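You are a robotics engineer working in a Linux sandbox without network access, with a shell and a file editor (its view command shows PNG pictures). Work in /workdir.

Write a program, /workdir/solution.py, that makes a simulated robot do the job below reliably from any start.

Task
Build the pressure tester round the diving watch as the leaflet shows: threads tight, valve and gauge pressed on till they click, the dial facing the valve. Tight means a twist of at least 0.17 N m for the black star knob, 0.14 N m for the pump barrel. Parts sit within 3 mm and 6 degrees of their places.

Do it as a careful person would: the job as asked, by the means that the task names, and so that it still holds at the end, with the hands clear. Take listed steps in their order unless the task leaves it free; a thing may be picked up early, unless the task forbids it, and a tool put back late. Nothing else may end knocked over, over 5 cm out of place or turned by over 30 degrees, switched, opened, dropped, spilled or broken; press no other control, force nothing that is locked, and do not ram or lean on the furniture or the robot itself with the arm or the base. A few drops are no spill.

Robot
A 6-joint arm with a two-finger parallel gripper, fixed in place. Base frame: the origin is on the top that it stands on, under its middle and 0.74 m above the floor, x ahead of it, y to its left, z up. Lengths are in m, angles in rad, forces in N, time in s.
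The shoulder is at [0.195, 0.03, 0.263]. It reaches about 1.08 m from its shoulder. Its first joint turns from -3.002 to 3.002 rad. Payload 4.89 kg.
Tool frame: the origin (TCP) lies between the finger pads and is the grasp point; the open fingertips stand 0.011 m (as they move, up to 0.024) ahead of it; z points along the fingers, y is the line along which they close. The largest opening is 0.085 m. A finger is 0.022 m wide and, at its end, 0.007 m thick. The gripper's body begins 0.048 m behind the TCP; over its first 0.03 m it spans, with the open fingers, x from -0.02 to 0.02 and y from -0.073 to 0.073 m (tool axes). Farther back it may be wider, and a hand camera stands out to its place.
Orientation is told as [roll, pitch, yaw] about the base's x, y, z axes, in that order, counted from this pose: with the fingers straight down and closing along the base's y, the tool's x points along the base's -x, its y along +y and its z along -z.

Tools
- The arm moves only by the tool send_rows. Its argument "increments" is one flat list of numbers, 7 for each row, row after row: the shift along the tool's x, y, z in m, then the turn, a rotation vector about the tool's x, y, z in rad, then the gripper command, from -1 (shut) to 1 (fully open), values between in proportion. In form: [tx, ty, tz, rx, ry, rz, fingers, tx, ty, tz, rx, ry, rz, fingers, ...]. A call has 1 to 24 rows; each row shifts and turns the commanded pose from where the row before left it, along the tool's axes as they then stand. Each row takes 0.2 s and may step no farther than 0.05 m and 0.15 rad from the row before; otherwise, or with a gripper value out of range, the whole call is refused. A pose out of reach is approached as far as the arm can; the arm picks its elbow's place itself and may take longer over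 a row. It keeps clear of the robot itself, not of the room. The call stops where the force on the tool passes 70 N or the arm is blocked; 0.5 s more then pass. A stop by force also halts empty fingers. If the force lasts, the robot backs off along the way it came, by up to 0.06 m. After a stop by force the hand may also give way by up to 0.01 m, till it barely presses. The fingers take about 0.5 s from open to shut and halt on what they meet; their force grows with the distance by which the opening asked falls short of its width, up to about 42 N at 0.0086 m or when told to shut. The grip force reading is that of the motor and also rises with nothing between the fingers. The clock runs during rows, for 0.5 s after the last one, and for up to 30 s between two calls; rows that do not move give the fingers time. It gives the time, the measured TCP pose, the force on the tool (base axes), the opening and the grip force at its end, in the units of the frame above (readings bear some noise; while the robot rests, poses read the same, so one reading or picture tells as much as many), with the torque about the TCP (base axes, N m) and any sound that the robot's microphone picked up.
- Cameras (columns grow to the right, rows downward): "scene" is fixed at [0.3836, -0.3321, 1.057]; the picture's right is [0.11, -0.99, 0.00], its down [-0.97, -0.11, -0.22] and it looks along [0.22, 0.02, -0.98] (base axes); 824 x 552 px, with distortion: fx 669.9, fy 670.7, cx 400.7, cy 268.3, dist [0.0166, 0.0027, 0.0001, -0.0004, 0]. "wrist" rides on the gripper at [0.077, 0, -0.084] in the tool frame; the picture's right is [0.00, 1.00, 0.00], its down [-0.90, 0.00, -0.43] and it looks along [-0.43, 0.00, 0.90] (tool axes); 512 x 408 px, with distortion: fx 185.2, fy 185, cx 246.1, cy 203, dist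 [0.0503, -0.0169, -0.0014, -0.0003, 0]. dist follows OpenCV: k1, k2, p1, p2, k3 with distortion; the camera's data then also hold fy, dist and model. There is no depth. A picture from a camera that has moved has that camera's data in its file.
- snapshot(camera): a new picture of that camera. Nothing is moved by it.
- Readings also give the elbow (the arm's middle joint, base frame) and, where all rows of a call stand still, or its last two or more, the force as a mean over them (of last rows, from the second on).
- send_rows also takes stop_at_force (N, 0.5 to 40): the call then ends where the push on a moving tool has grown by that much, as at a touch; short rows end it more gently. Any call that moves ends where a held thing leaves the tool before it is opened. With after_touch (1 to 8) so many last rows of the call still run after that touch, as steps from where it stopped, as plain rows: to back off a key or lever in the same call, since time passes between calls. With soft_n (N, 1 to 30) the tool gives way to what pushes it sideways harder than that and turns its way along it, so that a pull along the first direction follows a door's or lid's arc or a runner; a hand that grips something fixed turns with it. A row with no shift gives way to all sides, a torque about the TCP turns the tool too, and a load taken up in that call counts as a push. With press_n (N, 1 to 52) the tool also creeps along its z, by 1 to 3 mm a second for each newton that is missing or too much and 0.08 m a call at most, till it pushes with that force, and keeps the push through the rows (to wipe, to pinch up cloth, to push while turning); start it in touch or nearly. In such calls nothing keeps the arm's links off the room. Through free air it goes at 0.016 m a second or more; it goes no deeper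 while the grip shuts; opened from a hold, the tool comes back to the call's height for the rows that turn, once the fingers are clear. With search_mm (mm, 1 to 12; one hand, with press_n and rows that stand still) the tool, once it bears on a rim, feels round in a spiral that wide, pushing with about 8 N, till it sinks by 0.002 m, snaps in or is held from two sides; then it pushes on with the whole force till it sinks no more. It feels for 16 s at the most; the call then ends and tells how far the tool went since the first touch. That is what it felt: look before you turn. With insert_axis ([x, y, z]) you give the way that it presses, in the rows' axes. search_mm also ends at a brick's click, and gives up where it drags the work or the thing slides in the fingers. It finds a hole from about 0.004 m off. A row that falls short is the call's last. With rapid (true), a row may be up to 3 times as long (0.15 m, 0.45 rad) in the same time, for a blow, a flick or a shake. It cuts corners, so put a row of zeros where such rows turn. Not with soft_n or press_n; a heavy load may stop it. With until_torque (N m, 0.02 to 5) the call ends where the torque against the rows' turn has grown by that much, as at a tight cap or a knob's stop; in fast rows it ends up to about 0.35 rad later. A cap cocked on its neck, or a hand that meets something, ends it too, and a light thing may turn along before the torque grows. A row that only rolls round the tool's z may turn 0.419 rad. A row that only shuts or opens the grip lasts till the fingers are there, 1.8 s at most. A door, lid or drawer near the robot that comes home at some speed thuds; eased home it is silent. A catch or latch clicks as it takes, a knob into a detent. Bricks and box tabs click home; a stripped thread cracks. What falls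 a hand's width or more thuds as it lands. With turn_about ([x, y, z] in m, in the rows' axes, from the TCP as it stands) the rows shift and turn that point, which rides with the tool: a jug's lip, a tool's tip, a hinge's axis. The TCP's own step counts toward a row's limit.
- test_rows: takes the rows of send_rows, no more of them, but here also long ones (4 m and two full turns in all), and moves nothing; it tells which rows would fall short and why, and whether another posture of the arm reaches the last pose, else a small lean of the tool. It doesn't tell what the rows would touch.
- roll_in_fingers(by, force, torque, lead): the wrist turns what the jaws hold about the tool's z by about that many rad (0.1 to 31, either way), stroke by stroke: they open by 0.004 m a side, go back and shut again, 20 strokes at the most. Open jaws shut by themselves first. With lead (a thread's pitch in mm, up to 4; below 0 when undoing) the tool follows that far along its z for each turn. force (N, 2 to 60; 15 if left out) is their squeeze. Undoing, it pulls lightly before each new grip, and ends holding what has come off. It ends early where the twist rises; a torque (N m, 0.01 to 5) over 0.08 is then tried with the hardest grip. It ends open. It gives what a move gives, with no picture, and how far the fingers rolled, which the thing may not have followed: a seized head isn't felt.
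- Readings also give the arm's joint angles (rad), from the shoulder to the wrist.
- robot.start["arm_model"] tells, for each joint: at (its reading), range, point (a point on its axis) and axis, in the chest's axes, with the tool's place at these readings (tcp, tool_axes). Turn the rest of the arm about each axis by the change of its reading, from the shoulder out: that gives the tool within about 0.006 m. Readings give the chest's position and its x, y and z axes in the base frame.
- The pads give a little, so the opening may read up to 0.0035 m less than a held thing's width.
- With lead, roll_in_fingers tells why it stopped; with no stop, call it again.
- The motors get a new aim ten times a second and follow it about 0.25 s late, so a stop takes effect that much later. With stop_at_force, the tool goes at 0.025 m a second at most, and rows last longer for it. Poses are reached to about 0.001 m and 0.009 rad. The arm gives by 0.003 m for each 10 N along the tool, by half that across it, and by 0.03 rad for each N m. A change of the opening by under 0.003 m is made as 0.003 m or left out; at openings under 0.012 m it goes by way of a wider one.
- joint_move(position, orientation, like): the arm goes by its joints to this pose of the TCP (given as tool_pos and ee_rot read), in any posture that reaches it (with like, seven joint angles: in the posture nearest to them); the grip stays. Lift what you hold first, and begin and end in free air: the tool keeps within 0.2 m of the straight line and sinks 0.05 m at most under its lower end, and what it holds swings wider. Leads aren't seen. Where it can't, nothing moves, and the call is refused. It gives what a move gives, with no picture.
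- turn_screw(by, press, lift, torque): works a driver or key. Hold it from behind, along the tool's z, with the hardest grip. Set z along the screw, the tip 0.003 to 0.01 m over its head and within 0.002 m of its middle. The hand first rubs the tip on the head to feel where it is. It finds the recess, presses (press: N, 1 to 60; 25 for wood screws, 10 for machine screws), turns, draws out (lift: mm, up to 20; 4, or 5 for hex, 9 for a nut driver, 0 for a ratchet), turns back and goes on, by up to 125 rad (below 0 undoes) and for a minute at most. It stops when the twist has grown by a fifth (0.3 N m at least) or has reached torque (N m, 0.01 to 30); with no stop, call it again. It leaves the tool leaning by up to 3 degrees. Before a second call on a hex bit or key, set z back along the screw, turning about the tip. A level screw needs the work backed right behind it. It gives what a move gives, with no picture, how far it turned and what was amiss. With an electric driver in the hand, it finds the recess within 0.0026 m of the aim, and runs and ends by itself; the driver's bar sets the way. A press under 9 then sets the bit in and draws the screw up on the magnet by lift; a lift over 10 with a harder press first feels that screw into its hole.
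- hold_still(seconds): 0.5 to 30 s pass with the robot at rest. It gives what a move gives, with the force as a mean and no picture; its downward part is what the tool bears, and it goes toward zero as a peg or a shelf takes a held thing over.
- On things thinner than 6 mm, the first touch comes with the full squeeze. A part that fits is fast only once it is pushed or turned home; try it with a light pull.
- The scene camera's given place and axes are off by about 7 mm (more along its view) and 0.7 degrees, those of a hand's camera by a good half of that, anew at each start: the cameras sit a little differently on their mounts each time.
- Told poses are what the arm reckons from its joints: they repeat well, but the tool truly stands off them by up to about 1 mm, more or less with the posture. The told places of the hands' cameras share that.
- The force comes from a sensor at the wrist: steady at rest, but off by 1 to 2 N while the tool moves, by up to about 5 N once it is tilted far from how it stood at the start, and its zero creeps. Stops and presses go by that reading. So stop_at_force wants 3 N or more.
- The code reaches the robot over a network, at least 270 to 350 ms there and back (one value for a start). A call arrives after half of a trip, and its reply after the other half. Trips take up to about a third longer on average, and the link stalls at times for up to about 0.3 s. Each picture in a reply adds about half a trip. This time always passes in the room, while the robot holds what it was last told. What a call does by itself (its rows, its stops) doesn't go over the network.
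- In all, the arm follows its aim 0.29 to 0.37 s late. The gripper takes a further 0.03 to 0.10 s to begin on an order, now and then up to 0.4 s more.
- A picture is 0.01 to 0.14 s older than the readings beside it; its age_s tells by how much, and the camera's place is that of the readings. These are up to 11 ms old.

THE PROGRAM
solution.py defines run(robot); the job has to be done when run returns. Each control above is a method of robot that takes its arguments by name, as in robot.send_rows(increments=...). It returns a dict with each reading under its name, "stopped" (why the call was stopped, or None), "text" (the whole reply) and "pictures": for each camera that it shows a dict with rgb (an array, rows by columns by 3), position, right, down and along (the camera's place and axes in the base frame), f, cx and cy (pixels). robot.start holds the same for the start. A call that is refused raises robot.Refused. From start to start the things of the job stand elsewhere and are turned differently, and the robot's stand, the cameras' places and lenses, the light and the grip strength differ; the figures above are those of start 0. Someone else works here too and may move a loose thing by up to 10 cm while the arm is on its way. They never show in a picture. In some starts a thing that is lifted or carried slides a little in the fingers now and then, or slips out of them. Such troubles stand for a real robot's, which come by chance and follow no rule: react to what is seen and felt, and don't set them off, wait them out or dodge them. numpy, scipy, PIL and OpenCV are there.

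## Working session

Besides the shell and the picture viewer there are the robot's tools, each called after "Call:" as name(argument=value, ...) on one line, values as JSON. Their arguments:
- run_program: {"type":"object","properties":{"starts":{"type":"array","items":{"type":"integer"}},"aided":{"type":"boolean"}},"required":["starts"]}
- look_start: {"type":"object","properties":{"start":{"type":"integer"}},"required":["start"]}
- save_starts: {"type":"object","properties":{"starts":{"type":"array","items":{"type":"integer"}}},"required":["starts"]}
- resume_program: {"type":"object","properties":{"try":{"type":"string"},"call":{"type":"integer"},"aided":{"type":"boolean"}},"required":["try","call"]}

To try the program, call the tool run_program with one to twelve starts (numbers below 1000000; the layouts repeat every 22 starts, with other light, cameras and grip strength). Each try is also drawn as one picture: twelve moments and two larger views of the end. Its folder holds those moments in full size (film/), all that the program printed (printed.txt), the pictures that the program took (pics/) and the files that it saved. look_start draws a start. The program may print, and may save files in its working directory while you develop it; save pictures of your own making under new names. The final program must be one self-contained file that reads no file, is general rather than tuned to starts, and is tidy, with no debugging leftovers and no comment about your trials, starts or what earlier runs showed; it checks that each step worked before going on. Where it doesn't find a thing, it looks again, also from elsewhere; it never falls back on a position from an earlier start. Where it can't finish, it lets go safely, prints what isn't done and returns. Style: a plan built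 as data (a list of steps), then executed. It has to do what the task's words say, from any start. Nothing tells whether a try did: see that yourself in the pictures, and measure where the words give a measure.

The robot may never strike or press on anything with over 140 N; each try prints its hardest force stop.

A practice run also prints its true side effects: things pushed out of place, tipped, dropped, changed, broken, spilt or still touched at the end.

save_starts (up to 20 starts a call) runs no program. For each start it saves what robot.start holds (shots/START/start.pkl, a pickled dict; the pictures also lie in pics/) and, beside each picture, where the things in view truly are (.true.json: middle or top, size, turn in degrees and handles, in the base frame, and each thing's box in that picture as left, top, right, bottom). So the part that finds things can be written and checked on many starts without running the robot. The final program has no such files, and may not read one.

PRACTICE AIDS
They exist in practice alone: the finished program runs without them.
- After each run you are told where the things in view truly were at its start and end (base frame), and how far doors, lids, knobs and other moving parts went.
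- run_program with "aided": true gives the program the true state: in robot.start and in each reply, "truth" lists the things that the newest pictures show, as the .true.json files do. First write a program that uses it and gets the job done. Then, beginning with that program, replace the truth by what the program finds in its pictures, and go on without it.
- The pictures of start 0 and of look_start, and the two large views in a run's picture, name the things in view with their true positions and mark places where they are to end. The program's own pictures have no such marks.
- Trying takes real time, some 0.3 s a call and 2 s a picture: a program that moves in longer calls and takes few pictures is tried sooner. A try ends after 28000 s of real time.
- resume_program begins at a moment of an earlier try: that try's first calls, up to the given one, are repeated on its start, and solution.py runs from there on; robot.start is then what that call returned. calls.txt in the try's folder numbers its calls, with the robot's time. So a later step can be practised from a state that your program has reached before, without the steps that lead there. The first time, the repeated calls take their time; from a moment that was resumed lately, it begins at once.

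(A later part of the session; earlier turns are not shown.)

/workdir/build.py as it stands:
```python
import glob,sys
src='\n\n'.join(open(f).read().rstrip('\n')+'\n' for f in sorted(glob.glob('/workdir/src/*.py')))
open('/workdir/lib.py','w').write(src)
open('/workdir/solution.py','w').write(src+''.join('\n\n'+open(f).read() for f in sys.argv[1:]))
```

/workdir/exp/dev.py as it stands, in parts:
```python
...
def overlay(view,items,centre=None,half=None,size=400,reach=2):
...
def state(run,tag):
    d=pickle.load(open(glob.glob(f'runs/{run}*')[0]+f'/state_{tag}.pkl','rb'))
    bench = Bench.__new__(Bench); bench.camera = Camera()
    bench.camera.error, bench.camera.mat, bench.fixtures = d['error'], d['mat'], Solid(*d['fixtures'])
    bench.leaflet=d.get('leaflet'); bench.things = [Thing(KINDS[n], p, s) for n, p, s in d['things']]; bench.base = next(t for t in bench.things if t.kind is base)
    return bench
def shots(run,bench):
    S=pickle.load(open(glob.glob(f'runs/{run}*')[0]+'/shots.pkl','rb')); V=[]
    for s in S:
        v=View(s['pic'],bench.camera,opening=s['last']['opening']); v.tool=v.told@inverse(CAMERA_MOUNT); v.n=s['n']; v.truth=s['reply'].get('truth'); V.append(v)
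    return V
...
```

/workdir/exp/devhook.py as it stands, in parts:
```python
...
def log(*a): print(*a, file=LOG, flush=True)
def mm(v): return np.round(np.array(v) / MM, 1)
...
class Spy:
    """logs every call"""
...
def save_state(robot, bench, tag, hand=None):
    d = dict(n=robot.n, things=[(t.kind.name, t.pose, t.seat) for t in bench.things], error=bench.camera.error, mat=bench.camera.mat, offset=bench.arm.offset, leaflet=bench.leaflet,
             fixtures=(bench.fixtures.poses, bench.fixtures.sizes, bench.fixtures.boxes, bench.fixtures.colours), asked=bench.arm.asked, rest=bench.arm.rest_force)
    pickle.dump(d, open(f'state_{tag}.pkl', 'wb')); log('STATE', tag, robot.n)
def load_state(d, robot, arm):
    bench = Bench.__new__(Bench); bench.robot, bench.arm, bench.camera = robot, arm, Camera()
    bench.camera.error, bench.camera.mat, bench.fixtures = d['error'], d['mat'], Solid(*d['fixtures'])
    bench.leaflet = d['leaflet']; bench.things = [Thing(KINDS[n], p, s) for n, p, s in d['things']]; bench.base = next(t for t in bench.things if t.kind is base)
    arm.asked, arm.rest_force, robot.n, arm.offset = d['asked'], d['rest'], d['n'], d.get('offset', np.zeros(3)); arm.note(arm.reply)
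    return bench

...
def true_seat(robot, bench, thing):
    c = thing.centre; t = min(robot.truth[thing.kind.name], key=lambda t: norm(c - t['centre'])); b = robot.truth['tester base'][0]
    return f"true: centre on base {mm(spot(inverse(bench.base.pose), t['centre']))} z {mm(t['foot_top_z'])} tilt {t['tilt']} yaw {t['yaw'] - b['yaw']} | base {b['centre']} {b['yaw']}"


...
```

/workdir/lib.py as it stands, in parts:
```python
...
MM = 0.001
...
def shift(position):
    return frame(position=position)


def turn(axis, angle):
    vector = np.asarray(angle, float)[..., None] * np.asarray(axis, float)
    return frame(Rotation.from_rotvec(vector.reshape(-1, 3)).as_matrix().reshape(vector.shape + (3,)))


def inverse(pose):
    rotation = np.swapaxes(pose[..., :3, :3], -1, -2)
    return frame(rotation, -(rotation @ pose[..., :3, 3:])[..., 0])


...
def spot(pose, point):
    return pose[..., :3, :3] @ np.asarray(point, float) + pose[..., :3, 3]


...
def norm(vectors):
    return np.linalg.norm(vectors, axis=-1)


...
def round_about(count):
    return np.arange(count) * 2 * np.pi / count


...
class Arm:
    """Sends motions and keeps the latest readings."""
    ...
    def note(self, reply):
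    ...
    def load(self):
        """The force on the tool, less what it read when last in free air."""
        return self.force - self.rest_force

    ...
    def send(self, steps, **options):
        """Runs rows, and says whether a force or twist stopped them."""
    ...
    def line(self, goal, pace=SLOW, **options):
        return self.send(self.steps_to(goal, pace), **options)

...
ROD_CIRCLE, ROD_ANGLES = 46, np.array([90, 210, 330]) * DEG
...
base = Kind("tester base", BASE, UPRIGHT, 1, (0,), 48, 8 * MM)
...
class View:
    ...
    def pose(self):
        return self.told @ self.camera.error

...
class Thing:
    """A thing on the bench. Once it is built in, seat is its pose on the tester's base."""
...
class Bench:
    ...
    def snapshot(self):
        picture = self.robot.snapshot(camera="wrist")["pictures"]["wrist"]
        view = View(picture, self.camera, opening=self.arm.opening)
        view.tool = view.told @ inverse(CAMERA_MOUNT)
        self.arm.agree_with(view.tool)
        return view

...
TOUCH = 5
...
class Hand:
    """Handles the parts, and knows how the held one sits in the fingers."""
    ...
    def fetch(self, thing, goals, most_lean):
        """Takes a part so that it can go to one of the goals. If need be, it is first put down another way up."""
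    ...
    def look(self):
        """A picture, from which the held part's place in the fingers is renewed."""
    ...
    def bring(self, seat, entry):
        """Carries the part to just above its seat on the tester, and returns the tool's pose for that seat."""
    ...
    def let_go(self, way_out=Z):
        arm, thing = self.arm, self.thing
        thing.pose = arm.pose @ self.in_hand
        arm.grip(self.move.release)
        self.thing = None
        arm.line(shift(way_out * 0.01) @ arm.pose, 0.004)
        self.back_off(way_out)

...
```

Call:
run_program(starts=[12,16], aided=true)

```text
start 12: the program ran to its end; ended at 552 s after 287 calls; force stops 0; side effects: none; picture: runs/014_start12/film.png
truly, at the start (base frame, m): tester base middle [0.247, -0.467, 0.067], turned -90.0 degrees; black seal ring middle [0.207, -0.185, 0.019], turned -86.0 degrees; watch stand middle [0.329, -0.253, 0.028], turned -29.0 degrees; diving watch middle [0.362, -0.348, 0.007], turned 5.0 degrees; clear cylinder middle [0.427, -0.179, 0.048], turned -142.0 degrees; orange lip seal middle [0.191, -0.294, 0.014], turned 134.0 degrees; chamber lid middle [0.199, -0.688, 0.025], turned -164.0 degrees; pump plunger middle [0.245, -0.799, 0.053], turned -176.0 degrees; black star knob middle [0.09, -0.503, 0.008], turned -132.0 degrees; black star knob middle [0.36, -0.563, 0.016], turned 2.0 degrees; black star knob middle [0.416, -0.396, 0.008], turned -107.0 degrees; pressure gauge middle [0.456, -0.809, 0.01], turned 132.0 degrees; red bleed valve middle [0.182, -0.803, 0.015], turned -34.0 degrees; pump barrel middle [0.091, -0.683, 0.017], turned 57.0 degrees; pressure tester leaflet middle [0.581, -0.48, 0.133], turned -90.0 degrees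; seal board middle [0.305, -0.233, 0.01], turned -86.0 degrees
truly, at the end (base frame, m): tester base middle [0.247, -0.467, 0.067], turned -90.0 degrees; black seal ring middle [0.248, -0.437, 0.025], turned -75.0 degrees; watch stand middle [0.249, -0.437, 0.044], turned 15.0 degrees; diving watch middle [0.247, -0.437, 0.067], turned 90.0 degrees; clear cylinder middle [0.248, -0.437, 0.067], turned -44.0 degrees; chamber lid middle [0.26, -0.437, 0.13], turned -89.0 degrees; pump plunger middle [0.245, -0.799, 0.053], turned -176.0 degrees; black star knob middle [0.09, -0.503, 0.008], turned -132.0 degrees; black star knob middle [0.36, -0.563, 0.016], turned 2.0 degrees; black star knob middle [0.416, -0.396, 0.008], turned -107.0 degrees; pressure gauge middle [0.456, -0.809, 0.01], turned 132.0 degrees; red bleed valve middle [0.182, -0.803, 0.015], turned -34.0 degrees; pump barrel middle [0.091, -0.683, 0.017], turned 57.0 degrees; knob board middle [0.37, -0.531, 0.004], turned -86.0 degrees; seal board middle [0.305, -0.233, 0.01], turned -86.0 degrees; pressure tester leaflet middle [0.581, -0.48, 0.133], turned -90.0 degrees

start 16: the program ran to its end; ended at 610 s after 298 calls; force stops 0; side effects: none; picture: runs/014_start16/film.png
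truly, at the start (base frame, m): tester base middle [0.578, -0.244, 0.067], turned -46.0 degrees; black seal ring middle [0.361, -0.064, 0.019], turned -45.0 degrees; watch stand middle [0.534, -0.074, 0.028], turned 56.0 degrees; diving watch middle [0.398, 0.078, 0.007], turned 3.0 degrees; clear cylinder middle [0.387, -0.291, 0.04], turned 107.0 degrees; orange lip seal middle [0.479, -0.134, 0.014], turned -139.0 degrees; chamber lid middle [0.81, -0.432, 0.025], turned 71.0 degrees; pump plunger middle [0.843, -0.248, 0.053], turned -147.0 degrees; black star knob middle [0.474, -0.342, 0.008], turned -4.0 degrees; black star knob middle [0.759, -0.137, 0.008], turned -23.0 degrees; black star knob middle [0.726, -0.098, 0.008], turned -165.0 degrees; pressure gauge middle [0.813, -0.29, 0.018], turned 148.0 degrees; red bleed valve middle [0.678, -0.485, 0.007], turned -99.0 degrees; pump barrel middle [0.976, -0.294, 0.017], turned -71.0 degrees; seal board middle [0.467, -0.036, 0.01], turned -45.0 degrees; pressure tester leaflet middle [0.821, 0.0, 0.133], turned -45.0 degrees
truly, at the end (base frame, m): tester base middle [0.576, -0.244, 0.067], turned -45.0 degrees; black seal ring middle [0.556, -0.221, 0.025], turned 137.0 degrees; watch stand middle [0.557, -0.221, 0.044], turned -83.0 degrees; diving watch middle [0.557, -0.223, 0.067], turned 135.0 degrees; clear cylinder middle [0.557, -0.221, 0.067], turned -45.0 degrees; chamber lid middle [0.564, -0.213, 0.13], turned -45.0 degrees; pump plunger middle [0.843, -0.248, 0.053], turned -147.0 degrees; black star knob middle [0.474, -0.342, 0.008], turned -4.0 degrees; black star knob middle [0.759, -0.137, 0.008], turned -23.0 degrees; black star knob middle [0.726, -0.098, 0.008], turned -165.0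 degrees; pressure gauge middle [0.813, -0.29, 0.018], turned 148.0 degrees; red bleed valve middle [0.678, -0.485, 0.007], turned -99.0 degrees; pump barrel middle [0.976, -0.294, 0.017], turned -71.0 degrees; knob board middle [0.672, -0.148, 0.004], turned -45.0 degrees; seal board middle [0.467, -0.036, 0.01], turned -45.0 degrees; pump board middle [0.793, -0.335, 0.022], turned -48.0 degrees
```

```bash
cd /workdir && cat > lg <<'EOF'
#!/bin/bash
# compact log: drops plain moves
grep -vE '^[0-9]+ snap|^> |^[0-9]+ send [0-9]+  t.* o [0-9.]+ [0-9.]+  $' runs/$1*/log.txt | cut -c1-${2:-230}
EOF
chmod +x lg; ./lg 014_start12; echo; ./lg 014_start16 | grep -v '^in hand\|^base seen'
```

```text
mount [ 2.9 -3.5 -2. ] [-0.4  0.2  0. ] score 0.7569222387685742
seal board 0.68
pump board 0.61
knob board 0.78
STATE survey 14
===== black seal ring
located black seal ring [ 206.8 -184.2   18.2] err [-0.2  0.8 -0.8] tilt 0.9 true 0
plan 0.2 lean -15 hold 0 at [-0.2 26.3 26.5] cost 0.61 open 23.4 14.4 tilts [16, 15]
30 send 4 {'stop_at_force': 5} t63 [ 201.8 -211.    42.5] F [-0.6 -1.6  0.1] T [0.2, -0.1, -0.03] o 23.5 0.1  
in hand [ 0.9 -0.9 -0.5] [-0.1  3.3  0.2] 0.61
in hand [ 1.  -1.4 -0.5] [-0.8  2.3  0.3] 0.63
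base seen [-0.4  0.   0.1] [0.1 0.  0. ]
in hand [ 0.9 -1.6 -0.3] [-0.9  2.5  0.3] 0.42
base seen [-0.3 -0.2 -0.5] [-0.1 -0.1 -0. ]
48 send 18 {'stop_at_force': 5} t91 [ 248.7 -466.    60.7] F [ 0.  -1.1  0. ] T [0.11, 0.02, -0.01] o 3.9 36.3 stopped in row 5: the force on the tool changed by as much as was asked; the commanded pose now lies on the row's line,
left [ 1.  -0.6 13.2] [ 0.5 -0.2  0.5]
in hand [ 0.8 -1.7 -0.1] [-1.2  2.6  0.4] 0.4
true: centre on base [ 0.7 -0.3 30.4] z [23. 37.] tilt 8 yaw 14.0 | base [0.247, -0.467, 0.067] -90.0
61 send 15 {'stop_at_force': 10} t117 [ 248.3 -437.8   55.7] F [-0.5 -0.5  1.2] T [0.12, -0.07, 0.0] o 54.0 0.8 stopped in row 10: the force on the tool changed by as much as was asked; the commanded pose now lies on the row's lin
left [-0.   0.   8.5] [-0.2 -0.2  1.3]
seat 0.53 [ 0.4 -0.5  4.5] [-2.1  4.1  0. ] true: centre on base [ 0.7 -0.3 30.4] z [23. 37.] tilt 7 yaw 14.0 | base [0.247, -0.467, 0.067] -90.0
STATE ring 68
===== watch stand
located watch stand [ 329.5 -252.6   27.2] err [ 0.5  0.4 -0.8] tilt 0.4 true 0
plan 0.1 lean 7 hold 0 at [ 2.2  0.  52.1] cost 0.00 open 52.2 52.2 tilts [7, 7]
82 send 4 {'stop_at_force': 5} t157 [ 331.2 -254.    60.6] F [-0.5 -0.3 -0.1] T [0.02, -0.06, 0.01] o 52.1 0.1  
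in hand [-1.  -0.1 -0.9] [0.1 1.9 0. ] 0.67
in hand [-1.  -0.1 -0.9] [ 0.1  2.  -0. ] 0.7
base seen [-0.2 -0.5  0.8] [-0.2  0.1 -0. ]
in hand [-0.9 -0.1 -1.4] [ 0.1  2.8 -0. ] 0.54
base seen [-0.2  0.1  0.2] [ 0.1  0.1 -0. ]
100 send 14 {'stop_at_force': 5} t186 [ 249.7 -437.7   74.9] F [-0.7 -1.2  0.9] T [0.05, -0.07, 0.02] o 35.6 29.8 stopped in row 12: the force on the tool changed by as much as was asked; the commanded pose now lies on the row's l
left [ 0.3 -0.1  2.6] [-0.3 -0.5  1.3]
101 send 3 {'press_n': 12, 'search_mm': 3} t193 [ 245.9 -438.7   75.2] F [-0.4 -0.4  0.8] T [0.09, -0.06, 0.02] o 35.6 30.5 stopped in row 3: it sank and bears again, or is held from two sides; the commanded pose is now the measur
left [-3.5 -1.1  2.9] [-0.21  1.28  8.62]
in hand [ 0.3 -0.1 -2. ] [ 0.1 -1.1 -0. ] 0.51
seat 0.6 [-0.2 -0.2  2.7] [-0.6  0.6  0.3] true: centre on base [-0.2 -0.3 44.4] z [24. 63.] tilt 0 yaw 105.0 | base [0.247, -0.467, 0.067] -90.0
STATE stand 112
===== diving watch
located diving watch [ 361.4 -347.2    5.9] err [-0.6  0.8 -1.1] tilt 1.8 true 0
plan 0.2 lean 0 hold 0 at [ 0.   0.  26.4] cost 0.24 open 56.0 47.0 tilts [2, 0]
126 send 4 {'stop_at_force': 5} t241 [ 361.7 -349.9   25.2] F [-0.4 -0.7  0. ] T [0.07, -0.05, 0.02] o 56.3 0.2  
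in hand [-0.1 -0.2 -0.8] [ 0.3  0.6 -0.1] 0.55
in hand [ 0.2 -0.2 -0.7] [-0.   0.1 -0.4] 0.61
base seen [-0.1  0.2 -0.1] [0.2 0.  0. ]
in hand [ 0.3 -0.2 -0.8] [-0.2  0.  -0. ] 0.49
base seen [-0.   0.6 -0.2] [0.3 0.1 0.1]
144 send 5 {'stop_at_force': 5} t271 [ 249.1 -437.4   85.4] F [-1.  -0.5  0.6] T [0.0, -0.08, 0.0] o 41.2 34.6 stopped in row 5: the force on the tool changed by as much as was asked; the commanded pose now lies on the row's line,
left [0.5 0.4 0.3] [-0.4  0.1  1.2]
in hand [ 0.3 -0.2 -0.9] [-0.3  0.4  0.1] 0.46
seat 0.43 [-0.1  0.4 -0.5] [-1.9 -0.9  1.7] true: centre on base [-0.2 -0.3 67.4] z [60. 73.] tilt 0 yaw 181.0 | base [0.247, -0.467, 0.067] -90.0
STATE watch 154
===== clear cylinder
located clear cylinder [ 427.  -179.3   48. ] err [-0.  -0.3 -0. ] tilt 0.4 true 0
plan 0.2 lean -7 hold 0 at [-0.7  0.  76.5] cost 0.00 open 75.2 75.2 tilts [7, 7]
169 send 4 {'stop_at_force': 5} t322 [ 427.5 -179.9   84.3] F [-0.5 -1.1  0.4] T [0.12, -0.06, 0.01] o 75.3 0.1  
in hand [ 0.5 -0.1  0.3] [-0.  -0.3  0. ] 0.53
in hand [-0.7 -0.   2.7] [ 0.1  0.3 -0. ] 0.44
base seen [-0.2 -0.2  0.6] [-0.2  0.2  0. ]
in hand [ 0.1 -0.1  0.4] [-0.   0.1  0. ] 0.29
base seen [-0.3  0.5  0.2] [ 0.   0.2 -0.1]
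189 send 9 {'stop_at_force': 5} t360 [ 250.4 -437.4  107. ] F [-0.9 -0.9 -0.6] T [0.08, -0.13, -0.01] o 59.1 18.8 stopped in row 7: the force on the tool changed by as much as was asked; the commanded pose now lies on the row's li
left [0.9 0.4 3.4] [-0.2  0.5  0. ]
190 send 3 {'press_n': 12, 'search_mm': 3} t378 [ 246.2 -435.9  102.6] F [ 3.5 -5.8  8. ] T [-0.16, -0.07, -0.14] o 59.1 17.6  {'the tool went since the first touch': [-0.0024, 0.0017, -0.0009]}
left [-3.3  1.9 -1. ] [ 0.88 -0.61  7.44]
in hand [-0.2 -0.2 -1.8] [-0.5  1.8  0.1] 0.29
seat 0.01 [-0.1 -0.3  0.1] [-0.4 -0.2  1.9] true: centre on base [-0.2 -0.3 67.4] z [ 27. 107.] tilt 0 yaw 46.0 | base [0.247, -0.467, 0.067] -90.0
STATE cylinder 200
===== orange lip seal
located orange lip seal [ 190.6 -293.5   13.4] err [-0.4  0.5 -0.6] tilt 0.6 true 0
plan 1.0 lean 7 hold 0 at [ 3.  23.2 32.3] cost 0.54 open 29.3 29.3 tilts [7, 8]
216 send 4 {'stop_at_force': 5} t433 [ 214.2 -296.3   40.2] F [-0.4 -0.5 -0.2] T [0.05, -0.05, 0.0] o 30.0 0.1  
in hand [-1.  -0.6  1.3] [ 0.6 -0.  -0.2] 0.73
in hand [-1.2 -0.7  1.5] [ 0.4  0.2 -0.2] 0.71
base seen [-0.7  1.   1. ] [0.1 0.1 0.1]
in hand [-1.2 -0.8  1.3] [ 0.3  0.2 -0.3] 0.71
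base seen [-0.5  0.3  0.4] [0.1 0.1 0. ]
234 send 10 {'stop_at_force': 5} t461 [ 259.  -457.9  136.1] F [-0.2 -0.7  0.8] T [0.04, 0.01, 0.01] o 13.2 32.5 stopped in row 10: the force on the tool changed by as much as was asked; the commanded pose now lies on the row's li
left [0.2 1.  1.4] [ 0.6 -0.6  1.2]
in hand [-1.3 -0.9  1.3] [ 0.3  0.3 -0.3] 0.68
seat 0.74 [0.  0.4 1.6] [ 2.2 -0.3  0.3] true: centre on base [ -0.2  -0.2 108.4] z [101. 116.] tilt 2 yaw 167.0 | base [0.247, -0.467, 0.067] -90.0
STATE seal 244
===== chamber lid
located chamber lid [ 199.1 -687.7   23.9] err [ 0.1  0.3 -1.1] tilt 0.3 true 0
plan 0.2 lean 0 hold 0 at [ 0.   0.  34.6] cost 0.00 open 40.0 40.0 tilts [0, 0]
258 send 4 {'stop_at_force': 5} t504 [ 195.8 -677.7   41.6] F [-0.4 -1.  -0.2] T [0.1, -0.04, 0.02] o 40.0 0.0  
in hand [-0.1 -0.1  0.4] [0.1 0.4 0.1] 0.6
in hand [ 0.1 -0.1  0.4] [0.1 0.2 0. ] 0.6
base seen [ 0.  -0.2  0.5] [-0.1  0.  -0. ]
in hand [ 0.1 -0.2  0.4] [ 0.   0.1 -0.1] 0.63
base seen [ 0.2 -0.1  0.5] [-0.1 -0.  -0. ]
276 send 24 {'stop_at_force': 5} t536 [ 249.1 -437.3  147.1] F [-0.7 -0.2  0.7] T [0.02, -0.09, -0.04] o 23.5 35.4  
277 send 1 {'stop_at_force': 5} t537 [ 249.  -437.3  146.9] F [-0.8  0.   2.1] T [0.02, -0.1, -0.04] o 23.5 35.1  
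left [ 0.6  0.4 -1.1] [-0.5  0.8  3.6]
in hand [ 0.1 -0.2  0.4] [-0.1  0.1 -0.3] 0.62
seat 0.69 [ 0.4  0.4 -0.6] [-0.3 -0.1  0.4] true: centre on base [ -0.1  11.8 130.4] z [113. 147.] tilt 0 yaw 1.0 | base [0.247, -0.467, 0.067] -90.0
STATE lid 287

mount [-2.3 -1.9 -4.5] [-0.2  0.1  0.2] score 0.7240096475023936
seal board 0.69
pump board 0.66
knob board 0.78
STATE survey 16
===== black seal ring
located black seal ring [361.8 -65.3  18.2] err [ 0.8 -1.3 -0.8] tilt 0.6 true 0
plan 0.8 lean 0 hold 0 at [ 3.  26.3 25.7] cost 0.52 open 23.4 23.4 tilts [1, 0]
33 send 4 {'stop_at_force': 5} t71 [378.2 -85.   41.1] F [ 0.4 -0.3  0.3] T [0.05, 0.05, 0.0] o 23.2 0.1  
52 send 19 {'stop_at_force': 5} t106 [ 540.2 -201.5   58.2] F [0.7 0.  0.4] T [-0.04, 0.07, 0.01] o 6.8 38.1 stopped in row 8: the force on the tool changed by as much as was asked; the commanded pose now lies on the row's line, a
left [-0.3  0.3 11.8] [ 0.3 -0.8  0.8]
true: centre on base [-0.9 -0.2 25.2] z [22. 27.] tilt 0 yaw 183.0 | base [0.578, -0.244, 0.067] -46.0
64 send 14 {'stop_at_force': 10} t131 [ 558.4 -223.    49.6] F [ 0.3 -0.3  9.2] T [-0.37, -0.06, -0.02] o 54.0 0.2  
left [ 0.  -1.3  2.1] [ 0.  -0.5  9.4]
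seat 0.51 [-0.3  0.8  1.2] [-1.4 -0.5  0. ] true: centre on base [-0.9 -0.2 25.2] z [22. 27.] tilt 0 yaw 183.0 | base [0.578, -0.244, 0.067] -46.0
STATE ring 72
===== watch stand
located watch stand [534.2 -75.4  27.6] err [ 0.2 -1.4 -0.4] tilt 0.3 true 0
plan 0.3 lean -7 hold 0 at [-1.8  0.  49.1] cost 0.00 open 52.2 52.2 tilts [7, 7]
86 send 4 {'stop_at_force': 5} t176 [531.7 -73.5  57.7] F [0.4 0.2 0.4] T [-0.02, 0.05, 0.0] o 52.0 0.1  
105 send 13 {'stop_at_force': 5} t208 [ 561.2 -219.1   82.2] F [ 0.5 -0.4  0.6] T [-0.09, 0.17, -0.01] o 36.4 31.8 stopped in row 5: the force on the tool changed by as much as was asked; the commanded pose now lies on the row's l
left [ 0.4 -0.4 10. ] [-0.2 -0.5  0.7]
106 send 3 {'press_n': 12, 'search_mm': 3} t226 [ 559.4 -218.6   73.6] F [-3.5 -5.3  7.9] T [-0.17, 0.24, -0.03] o 36.4 31.2  {'the tool went since the first touch': [-0.0013, 0.0012, -0.0003]}
left [-1.4  0.1  1.4] [-1.11  0.97  7.56]
seat 0.63 [ 1.3 -1.4  1.2] [-0.4 -0.5 -1.6] true: centre on base [-2.3 -1.6 44.2] z [24. 63.] tilt 0 yaw -38.0 | base [0.576, -0.244, 0.067] -45.0
STATE stand 117
===== diving watch
located diving watch [398.6  77.7   5.7] err [ 0.6 -0.3 -1.3] tilt 1.5 true 0
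plan 0.4 lean -7 hold 0 at [-0.  -0.1 27.7] cost 0.67 open 47.0 56.0 tilts [7, 7]
133 send 4 {'stop_at_force': 5} t284 [397.1  77.6  26.7] F [0.6 0.8 0.4] T [-0.1, 0.08, 0.02] o 47.2 0.1  
152 send 4 {'stop_at_force': 5} t320 [ 557.6 -222.    86.8] F [1.  0.8 0.1] T [-0.1, 0.16, -0.01] o 41.2 35.6  
left [ 0.1 -0.9 -1.5] [-0.2  0.5  0.3]
seat 0.44 [-0.9  0.5  0.8] [ 1.8  1.3 -0.1] true: centre on base [-0.9 -1.5 67.2] z [60. 73.] tilt 0 yaw 180.0 | base [0.576, -0.244, 0.067] -45.0
STATE watch 163
===== clear cylinder
located clear cylinder [ 387.9 -292.3   39.9] err [ 0.9 -1.3 -0.1] tilt 0.1 true 0
plan 0.4 lean -7 hold 0 at [-0.7  0.  76.5] cost 0.00 open 75.2 75.2 tilts [7, 7]
178 send 4 {'stop_at_force': 5} t370 [ 386.6 -291.9   76.4] F [-0.1  0.8 -0.1] T [-0.08, -0.01, -0.01] o 75.2 0.0  
197 send 9 {'stop_at_force': 5} t405 [ 557.9 -221.1  103.2] F [0.2 1.5 3.4] T [-0.12, 0.17, -0.03] o 59.6 30.0  
left [ 0.2 -0.3  0.3] [-0.6  0.7  4.1]
seat 0.1 [-1.  -0.2 -0.1] [0.5 0.2 0.3] true: centre on base [-2.3 -0.2 67.2] z [ 27. 107.] tilt 0 yaw 0.0 | base [0.576, -0.244, 0.067] -45.0
STATE cylinder 208
===== orange lip seal
located orange lip seal [ 479.3 -134.6   14.2] err [ 0.3 -0.6  0.2] tilt 0.3 true 0
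plan 1.7 lean 0 hold 0 at [ 0.  23.2 31.4] cost 0.29 open 29.3 29.3 tilts [0, 0]
223 send 4 {'stop_at_force': 5} t457 [ 458.9 -120.4   39.4] F [0.4 0.3 0.1] T [-0.03, 0.06, 0.0] o 28.8 0.1  
241 send 10 {'stop_at_force': 5} t488 [ 581.5 -220.3  137.7] F [0.5 0.8 0.5] T [-0.14, 0.07, 0.01] o 13.2 31.9 stopped in row 9: the force on the tool changed by as much as was asked; the commanded pose now lies on the row's line,
left [0.7 0.1 2.5] [-0.5  0.  -0.1]
242 send 3 {'press_n': 12, 'search_mm': 3} t506 [ 581.1 -223.3  132.8] F [0.7 0.5 8.8] T [-0.26, 0.14, 0.01] o 13.2 32.4  {'the tool went since the first touch': [-0.0003, -0.0032, -0.0046]}
left [ 0.3 -2.9 -2.4] [-0.46 -0.47  7.54]
seat 0.66 [0.2 1.3 1.3] [ 2.6 -1.9  0.6] true: centre on base [ -2.3  -0.1 108.2] z [100. 116.] tilt 2 yaw 119.0 | base [0.576, -0.244, 0.067] -45.0
STATE seal 252
===== chamber lid
located chamber lid [ 810.5 -433.5   23.9] err [ 0.5 -1.5 -1.1] tilt 0.2 true 0
plan 0.2 lean 0 hold 0 at [ 0.   0.  34.6] cost 0.00 open 40.0 40.0 tilts [0, 0]
267 send 4 {'stop_at_force': 5} t553 [ 820.6 -436.3   41.6] F [0.5 0.5 0.8] T [-0.06, 0.08, -0.01] o 40.4 0.0  
287 send 24 {'stop_at_force': 5} t593 [ 556.2 -220.8  148. ] F [1.  0.8 2.3] T [0.07, 0.15, 0.03] o 24.0 38.4  
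288 send 1 {'stop_at_force': 5} t594 [ 555.8 -221.1  147.2] F [1.7 1.4 2.7] T [-0.01, 0.2, 0.04] o 24.0 38.0  
left [-0.1  0.2 -1.7] [1.3 1.1 3.8]
seat 0.67 [-1.7 -1.5 -0.4] [-0.2 -0.2  0.5] true: centre on base [ -3.1  10.5 130.2] z [113. 148.] tilt 0 yaw 0.0 | base [0.576, -0.244, 0.067] -45.0
STATE lid 298
```

View /workdir/runs/014_start12/film.png

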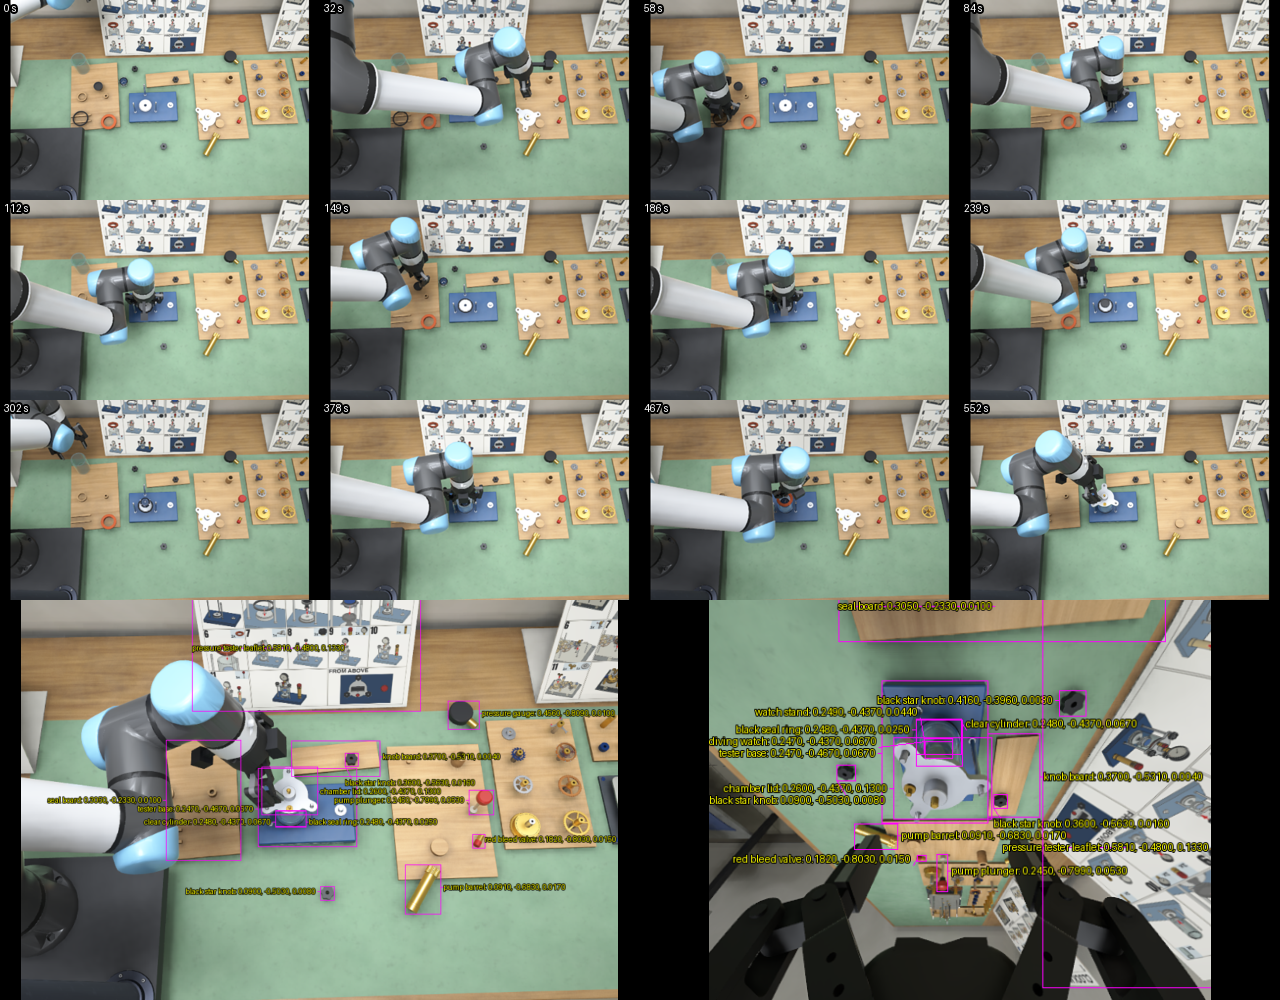

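```bash
cd /workdir && cat mont.py | head -30; grep -n "snap" runs/014_start12/log.txt | tr '\n' ' ' | sed 's/[0-9]*://g; s/snap//g'; cat > exp/t17.py <<'EOF'
from dev import *
def crop(view,c,half,size=400): return overlay(view,[],c,half,size)
b=state('014_start12','lid'); V=shots('014_start12',b); N={v.n:v for v in V}
B=b.base.pose; ims=[]
for n in sorted(N):
    if 44<=n<=68 or 84<=n<=102:
        v=N[n]; c=spot(B,Z*0.035) if norm(v.tool[:2,3]-B[:2,3])<0.1 and v.tool[2,3]<0.15 else spot(v.tool,Z*0.03)
        im=crop(v,c,0.05,320); cv2.putText(im,str(n),(5,20),0,0.7,(0,255,255),2); ims.append(im)
print(len(ims))
ims+= [ims[0]*0]*(-len(ims)%4)
cv2.imwrite('v/a.png',np.vstack([np.hstack(ims[i:i+4]) for i in range(0,len(ims),4)]))
EOF
rm -f v/a.png; python3 exp/t17.py
```

```text
import cv2,numpy as np,glob,sys
def mont(ims,cols,out):
    h,w=ims[0].shape[:2]
    ims=list(ims)+[np.zeros_like(ims[0])]*((-len(ims))%cols)
    cv2.imwrite(out,np.vstack([np.hstack(ims[i:i+cols]) for i in range(0,len(ims),cols)]))
2  0 4  1 6  2 8  3 10  4 12  5 14  6 17  7 20  8 22  9 25  10 34  11 36  12 42  13 49  14 53  15 66  16 68  17 70  18 72  19 74  20 77  21 86  22 88  23 94  24 102  25 109  26 112  27 114  28 116  29 118  30 121  31 130  32 132  33 138  34 145  35 152  36 154  37 156  38 158  39 160  40 164  41 173  42 177  43 183  44 191  45 198  46 200  47 202  48 205  49 208  50 211  51 220  52 222  53 228  54 235  55 242  56 244  57 246  58 248  59 250  60 253  61 262  62 264  63 270  64 278  65 285  66 287  67 8
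```

View /workdir/v/a.png

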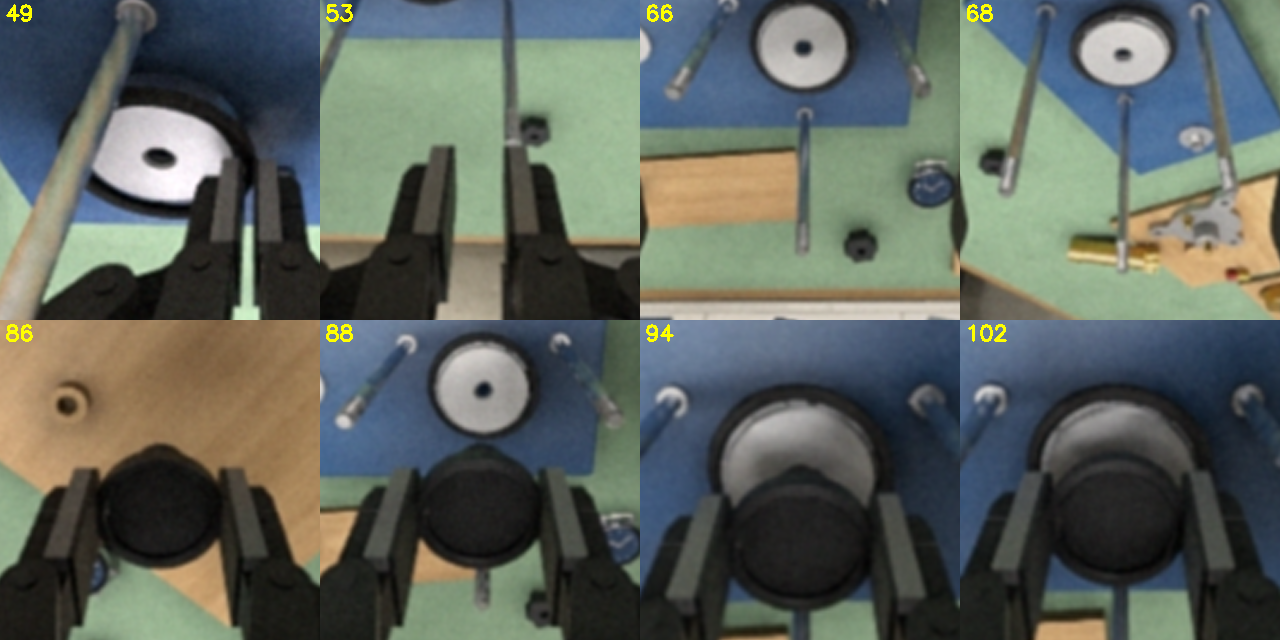

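```bash
cd /workdir && cat > exp/e2.py <<'EOF'
def run(robot):
    robot = Spy(robot); arm = Arm(robot); bench = load_state(pickle.load(open('/workdir/runs/014_start12/state_lid.pkl', 'rb')), robot, arm); hand = Hand(arm, bench)
    try:
        for number, thing in enumerate([t for t in bench.things if t.kind is knob]):
            log('=====', 'knob', number)
            seats = turn(Z, ROD_ANGLES[number]) @ shift(np.array((ROD_CIRCLE, 0, 122.2)) * MM) @ turn(Z, round_about(24))
            hand.fetch(thing, bench.base.pose @ shift(Z * 0.004) @ seats, 0.01)
            seat = inverse(bench.base.pose) @ hand.move.goal; seat[2, 3] = seats[0, 2, 3]
            tool = hand.bring(seat, 12 * MM)
            arm.line(shift(-Z * 0.002) @ tool, 0.001, stop_at_force=TOUCH); log('left', mm(arm.pose[:3, 3] - tool[:3, 3]), arm.load)
            hand.look(); log(true_seat(robot, bench, Thing(knob, arm.pose @ hand.in_hand)))
            if number == 0:
                for i in range(8):
                    arm.send(np.tile([0, 0, 0, 0, 0, 0.13], (6, 1)), press_n=4); log('left', mm(arm.pose[:3, 3] - tool[:3, 3]), arm.load, arm.joints[5])
                    if abs(arm.joints[5]) > 2.2: break
            for i in range(4):
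                r = arm.note(robot.roll_in_fingers(by=12.0, torque=0.25, lead=1.0)); log(r['text'][:900]); log('left', mm(arm.pose[:3, 3] - tool[:3, 3]))
                bench.snapshot(); log(true_seat(robot, bench, Thing(knob, arm.pose @ hand.in_hand)))
                if r['stopped']: break
            hand.let_go(); thing.seat = seat; thing.pose = bench.base.pose @ seat
            save_state(robot, bench, f'knob{number}')
            if number == 1: break
    except Exception:
        import traceback; log(traceback.format_exc())
    finally:
        pickle.dump(robot.shots, open('shots.pkl', 'wb'))
EOF
python3 build.py exp/devhook.py exp/e2.py; tail -2 runs/014_start12/calls.txt; grep -c test_rows runs/014_start12/calls.txt
```

```text
286 551.4 s send_rows
287 551.7 s snapshot
1
```

Call:
resume_program(try="014_start12", call=287, aided=true)

```text
start 12: the program ran to its end; ended at 977 s after 97 calls; force stops 0; side effects: none; picture: runs/015_start12/film.png
truly, at the start (base frame, m): tester base middle [0.247, -0.467, 0.067], turned -90.0 degrees; black seal ring middle [0.207, -0.185, 0.019], turned -86.0 degrees; watch stand middle [0.329, -0.253, 0.028], turned -29.0 degrees; diving watch middle [0.362, -0.348, 0.007], turned 5.0 degrees; clear cylinder middle [0.427, -0.179, 0.048], turned -142.0 degrees; orange lip seal middle [0.191, -0.294, 0.014], turned 134.0 degrees; chamber lid middle [0.199, -0.688, 0.025], turned -164.0 degrees; pump plunger middle [0.245, -0.799, 0.053], turned -176.0 degrees; black star knob middle [0.09, -0.503, 0.008], turned -132.0 degrees; black star knob middle [0.36, -0.563, 0.016], turned 2.0 degrees; black star knob middle [0.416, -0.396, 0.008], turned -107.0 degrees; pressure gauge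 middle [0.456, -0.809, 0.01], turned 132.0 degrees; red bleed valve middle [0.182, -0.803, 0.015], turned -34.0 degrees; pump barrel middle [0.091, -0.683, 0.017], turned 57.0 degrees; pressure tester leaflet middle [0.581, -0.48, 0.133], turned -90.0 degrees; seal board middle [0.305, -0.233, 0.01], turned -86.0 degrees
truly, at the end (base frame, m): tester base middle [0.248, -0.466, 0.067], turned -89.0 degrees; black seal ring middle [0.249, -0.436, 0.024], turned -75.0 degrees; watch stand middle [0.25, -0.436, 0.044], turned 15.0 degrees; diving watch middle [0.248, -0.436, 0.067], turned 91.0 degrees; clear cylinder middle [0.249, -0.436, 0.067], turned -43.0 degrees; chamber lid middle [0.262, -0.435, 0.132], turned -89.0 degrees; pump plunger middle [0.245, -0.799, 0.053], turned -176.0 degrees; black star knob middle [0.295, -0.436, 0.128], turned 171.0 degrees; black star knob middle [0.226, -0.397, 0.134], turned 41.0 degrees; black star knob middle [0.416, -0.396, 0.008], turned -107.0 degrees; pressure gauge middle [0.456, -0.809, 0.01], turned 132.0 degrees; red bleed valve middle [0.182, -0.803, 0.015], turned -34.0 degrees; pump barrel middle [0.091, -0.683, 0.017], turned 57.0 degrees; seal board middle [0.305, -0.233, 0.01], turned -86.0 degrees; knob board middle [0.37, -0.531, 0.004], turned -86.0 degrees; pressure tester leaflet middle [0.581, -0.48, 0.133], turned -90.0 degrees
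```

```bash
cd /workdir; ./lg 015 1000
```

```text
===== knob 0
located black star knob [  89.5 -503.2    7.9] err [-0.5 -0.2 -0.1] tilt 1.0 true 0
plan 0.0 lean 0 hold 0 at [ 0.   0.  27.8] cost 0.00 open 40.5 40.5 tilts [1, 0]
302 send 4 {'stop_at_force': 5} t583 [  89.8 -504.2   27.6] F [ 0.2 -0.2 -0.5] T [0.0, 0.05, 0.01] o 40.9 0.0  
in hand [ 0.2 -0.  -0. ] [ 0.  -0.5 -0. ] 0.57
in hand [ 0.2 -0.   0.1] [ 0.1 -0.7 -0. ] 0.68
base seen [-0.2 -0.6  0.7] [-0.2 -0.1  0.1]
in hand [ 0.3 -0.   0.1] [ 0.1 -1.  -0. ] 0.58
base seen [-0.2 -0.5  0.7] [-0.2 -0.   0. ]
320 send 17 {'stop_at_force': 5} t611 [ 295.1 -436.9  154.5] F [ 0.1 -0.3 -0.1] T [0.0, -0.04, 0.0] o 24.9 39.3 stopped in row 12: the force on the tool changed by as much as was asked; the commanded pose now lies on the row's line, as far along as the tool got {'stopped in row 12': "the force on the tool changed by as much as was asked; the commanded pose now lies on the row's line, as far along as the tool got"}
left [0.6 0.1 4.4] [-0.2  0.4  0.5]
in hand [ 0.7 -0.  -0.2] [ 0.2 -1.2 -0. ] 0.53
true: centre on base [  0.2  45.8 135.4] z [127. 143.] tilt 0 yaw -61.0 | base [0.247, -0.467, 0.067] -89.0
322 send 6 {'press_n': 4} t614 [ 295.  -437.1  154.3] F [ 3.2 -0.2  2.1] T [0.09, -0.22, 0.02] o 24.9 39.5  
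left [ 0.4 -0.1  4.1] [2.9 0.5 2.7] -0.578
323 send 6 {'press_n': 4} t616 [ 294.8 -437.1  154.2] F [2.5 0.7 4.9] T [0.05, -0.22, 0.02] o 24.9 39.4  
left [ 0.2 -0.1  4. ] [2.2 1.4 5.5] 0.204
324 send 6 {'press_n': 4} t618 [ 294.7 -437.   154. ] F [-0.5  1.2  4.7] T [0.0, -0.21, 0.03] o 24.9 39.3  
left [ 0.1 -0.   3.8] [-0.8  1.9  5.3] 0.981
325 send 6 {'press_n': 4} t620 [ 294.4 -437.   154.1] F [ 4.  -0.5  1.9] T [0.04, 0.04, 0.01] o 24.9 39.8  
left [-0.2 -0.   3.9] [3.7 0.2 2.5] 1.766
326 send 6 {'press_n': 4} t622 [ 294.4 -436.9  153.9] F [-0.3  0.2  2.6] T [0.06, -0.16, 0.02] o 24.9 39.3  
left [-0.2  0.1  3.7] [-0.6  0.9  3.2] 2.55
327 roll 0 {'by': 12.0, 'torque': 0.25, 'lead': 1.0} t673 [ 294.  -436.8  151.2] F [-0.3 -0.3 -0.6] T [0.02, -0.01, 0.0] o 37.5 0.1  {'fingers rolled': 12.008, 'strokes': 5}
clock: 672.7
tool_pos: [0.294, -0.4368, 0.1512]
ee_rot: [-0.006, -0.015, 2.958]
wrist_force: [-0.3, -0.3, -0.6]
mean force: [-0.28, -0.57, -0.65]
torque: [0.02, -0.01, 0.0]
opening: 0.0375
gripper_force: 0.1
joint angles: [-1.346, 0.253, 0.0, 2.114, 2.356, 1.583, 1.979]
elbow: [0.0899, -0.1018, 0.6751]
chest position: [0.0001, -0.0001, 0.263]
chest axes: [[1.0, 0.0, 0.0], [0.0, 1.0, 0.0], [0.0, 0.0, 1.0]]
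fingers rolled: 12.008
strokes: 5
left [-0.6  0.2  1. ]
true: centre on base [  0.2  45.8 132.4] z [124. 140.] tilt 0 yaw 107.0 | base [0.247, -0.467, 0.067] -89.0
329 roll 0 {'by': 12.0, 'torque': 0.25, 'lead': 1.0} t723 [ 295.1 -436.6  148.9] F [-0.1 -0.6 -0.7] T [0.07, -0.02, -0.01] o 37.2 0.0  {'fingers rolled': 12.008, 'strokes': 5}
clock: 723.1
tool_pos: [0.2951, -0.4366, 0.1489]
ee_rot: [-0.028, -0.012, -2.763]
wrist_force: [-0.1, -0.6, -0.7]
mean force: [-0.14, -0.54, -0.83]
torque: [0.07, -0.02, -0.01]
opening: 0.0372
gripper_force: 0.0
joint angles: [-1.342, 0.264, 0.0, 2.103, 2.34, 1.588, 1.421]
elbow: [0.092, -0.106, 0.673]
chest position: [0.0001, -0.0001, 0.263]
chest axes: [[1.0, 0.0, 0.0], [0.0, 1.0, 0.0], [0.0, 0.0, 1.0]]
fingers rolled: 12.008
strokes: 5
left [ 0.6  0.4 -1.2]
true: centre on base [ -0.8  46.8 130.4] z [122. 138.] tilt 0 yaw 137.0 | base [0.247, -0.467, 0.067] -89.0
331 roll 0 {'by': 12.0, 'torque': 0.25, 'lead': 1.0} t772 [ 295.1 -436.5  145.6] F [-0.6 -0.4 -0.6] T [0.04, -0.06, 0.01] o 36.7 0.0  {'fingers rolled': 12.008, 'strokes': 5}
clock: 772.3
tool_pos: [0.2951, -0.4365, 0.1456]
ee_rot: [-0.036, 0.007, -2.189]
wrist_force: [-0.6, -0.4, -0.6]
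mean force: [-0.49, -0.37, -0.51]
torque: [0.04, -0.06, 0.01]
opening: 0.0367
gripper_force: 0.0
joint angles: [-1.34, 0.272, 0.0, 2.101, 2.34, 1.59, 0.848]
elbow: [0.093, -0.1089, 0.6721]
chest position: [0.0001, -0.0001, 0.263]
chest axes: [[1.0, 0.0, 0.0], [0.0, 1.0, 0.0], [0.0, 0.0, 1.0]]
fingers rolled: 12.008
strokes: 5
left [ 0.6  0.4 -4.5]
true: centre on base [ -0.8  46.8 128.4] z [120. 136.] tilt 0 yaw 162.0 | base [0.247, -0.467, 0.067] -89.0
333 roll 0 {'by': 12.0, 'torque': 0.25, 'lead': 1.0} t800 [ 295.2 -436.4  145.1] F [-0.5 -0.8 -0.4] T [0.1, -0.07, -0.01] o 36.1 0.1 the twist at the wrist rose to the torque asked for {'fingers rolled': 3.595, 'strokes': 4}
clock: 799.9
tool_pos: [0.2952, -0.4364, 0.1451]
ee_rot: [-0.037, -0.003, -2.485]
wrist_force: [-0.5, -0.8, -0.4]
mean force: [-0.44, -0.58, -0.36]
torque: [0.1, -0.07, -0.01]
opening: 0.0361
gripper_force: 0.1
joint angles: [-1.342, 0.272, 0.0, 2.103, 2.344, 1.588, 1.143]
elbow: [0.093, -0.11, 0.672]
chest position: [0.0001, -0.0001, 0.263]
chest axes: [[1.0, 0.0, 0.0], [0.0, 1.0, 0.0], [0.0, 0.0, 1.0]]
fingers rolled: 3.595
strokes: 4
stopped: the twist at the wrist rose to the torque asked for
left [ 0.6  0.5 -5. ]
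true: centre on base [ -0.8  46.8 128.4] z [120. 136.] tilt 0 yaw 262.0 | base [0.247, -0.467, 0.067] -89.0
STATE knob0 337
===== knob 1
located black star knob [ 359.8 -562.6   16. ] err [-0.2  0.4 -0. ] tilt 1.5 true 0
plan 0.0 lean 0 hold 0 at [ 0.   0.  27.8] cost 0.00 open 40.5 40.5 tilts [2, 0]
356 send 4 {'stop_at_force': 5} t849 [ 360.2 -563.8   36.4] F [-0.1 -0.7 -0.6] T [0.07, -0.02, 0.0] o 40.0 0.0  
in hand [ 0.1 -0.   0.4] [ 0.1  0.2 -0.1] 0.68
in hand [-0.1 -0.   0.6] [ 0.1  0.4 -0.1] 0.65
base seen [-1.4  1.8  2.3] [0.3 0.1 0.4]
in hand [-0.1  0.   0.6] [ 0.1  0.3 -0.1] 0.54
base seen [-1.5  1.7  2. ] [0.3 0.1 0.4]
376 send 17 {'stop_at_force': 5} t885 [ 225.3 -397.3  158.1] F [ 0.1 -0.5 -0.1] T [0.04, 0.01, 0.01] o 24.9 33.8 stopped in row 13: the force on the tool changed by as much as was asked; the commanded pose now lies on the row's line, as far along as the tool got {'stopped in row 13': "the force on the tool changed by as much as was asked; the commanded pose now lies on the row's line, as far along as the tool got"}
left [-0.1 -0.2  6.2] [-0.2  0.3  0.8]
in hand [ 0.1 -0.   0.4] [ 0.2  0.4 -0. ] 0.52
true: centre on base [-40.4 -22.8 137.5] z [129. 146.] tilt 1 yaw 195.0 | base [0.247, -0.467, 0.067] -89.0
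378 roll 0 {'by': 12.0, 'torque': 0.25, 'lead': 1.0} t946 [ 225.6 -396.7  158.8] F [-0.6 -0.6 -0.7] T [0.07, -0.09, -0.01] o 37.5 0.0  {'fingers rolled': 10.926, 'strokes': 6}
clock: 945.7
tool_pos: [0.2256, -0.3967, 0.1588]
ee_rot: [0.014, 0.012, -2.283]
wrist_force: [-0.6, -0.6, -0.7]
mean force: [-0.38, -0.82, -1.21]
torque: [0.07, -0.09, -0.01]
opening: 0.0375
gripper_force: 0.0
joint angles: [-1.503, 0.091, 0.0, 2.297, 2.388, 1.552, 0.78]
elbow: [0.0699, -0.0379, 0.6861]
chest position: [0.0001, -0.0001, 0.263]
chest axes: [[1.0, 0.0, 0.0], [0.0, 1.0, 0.0], [0.0, 0.0, 1.0]]
fingers rolled: 10.926
strokes: 6
left [0.3 0.4 6.9]
true: centre on base [-40.4 -21.8 135.5] z [127. 143.] tilt 0 yaw 261.0 | base [0.248, -0.466, 0.067] -89.0
380 roll 0 {'by': 12.0, 'torque': 0.25, 'lead': 1.0} t972 [ 225.4 -397.   158.3] F [ 0.  -1.1 -0.7] T [0.12, 0.01, 0.0] o 37.2 0.0 the twist at the wrist rose to the torque asked for {'fingers rolled': 1.937, 'strokes': 4}
clock: 972.0
tool_pos: [0.2254, -0.397, 0.1583]
ee_rot: [0.011, 0.005, -1.656]
wrist_force: [0.0, -1.1, -0.7]
mean force: [-0.1, -1.19, -0.7]
torque: [0.12, 0.01, 0.0]
opening: 0.0372
gripper_force: 0.0
joint angles: [-1.499, 0.094, 0.0, 2.293, 2.384, 1.56, 0.157]
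elbow: [0.07, -0.0392, 0.686]
chest position: [0.0001, -0.0001, 0.263]
chest axes: [[1.0, 0.0, 0.0], [0.0, 1.0, 0.0], [0.0, 0.0, 1.0]]
fingers rolled: 1.937
strokes: 4
stopped: the twist at the wrist rose to the torque asked for
left [0.  0.1 6.4]
true: centre on base [-40.4 -21.8 134.5] z [126. 142.] tilt 0 yaw 130.0 | base [0.248, -0.466, 0.067] -89.0
STATE knob1 384
```

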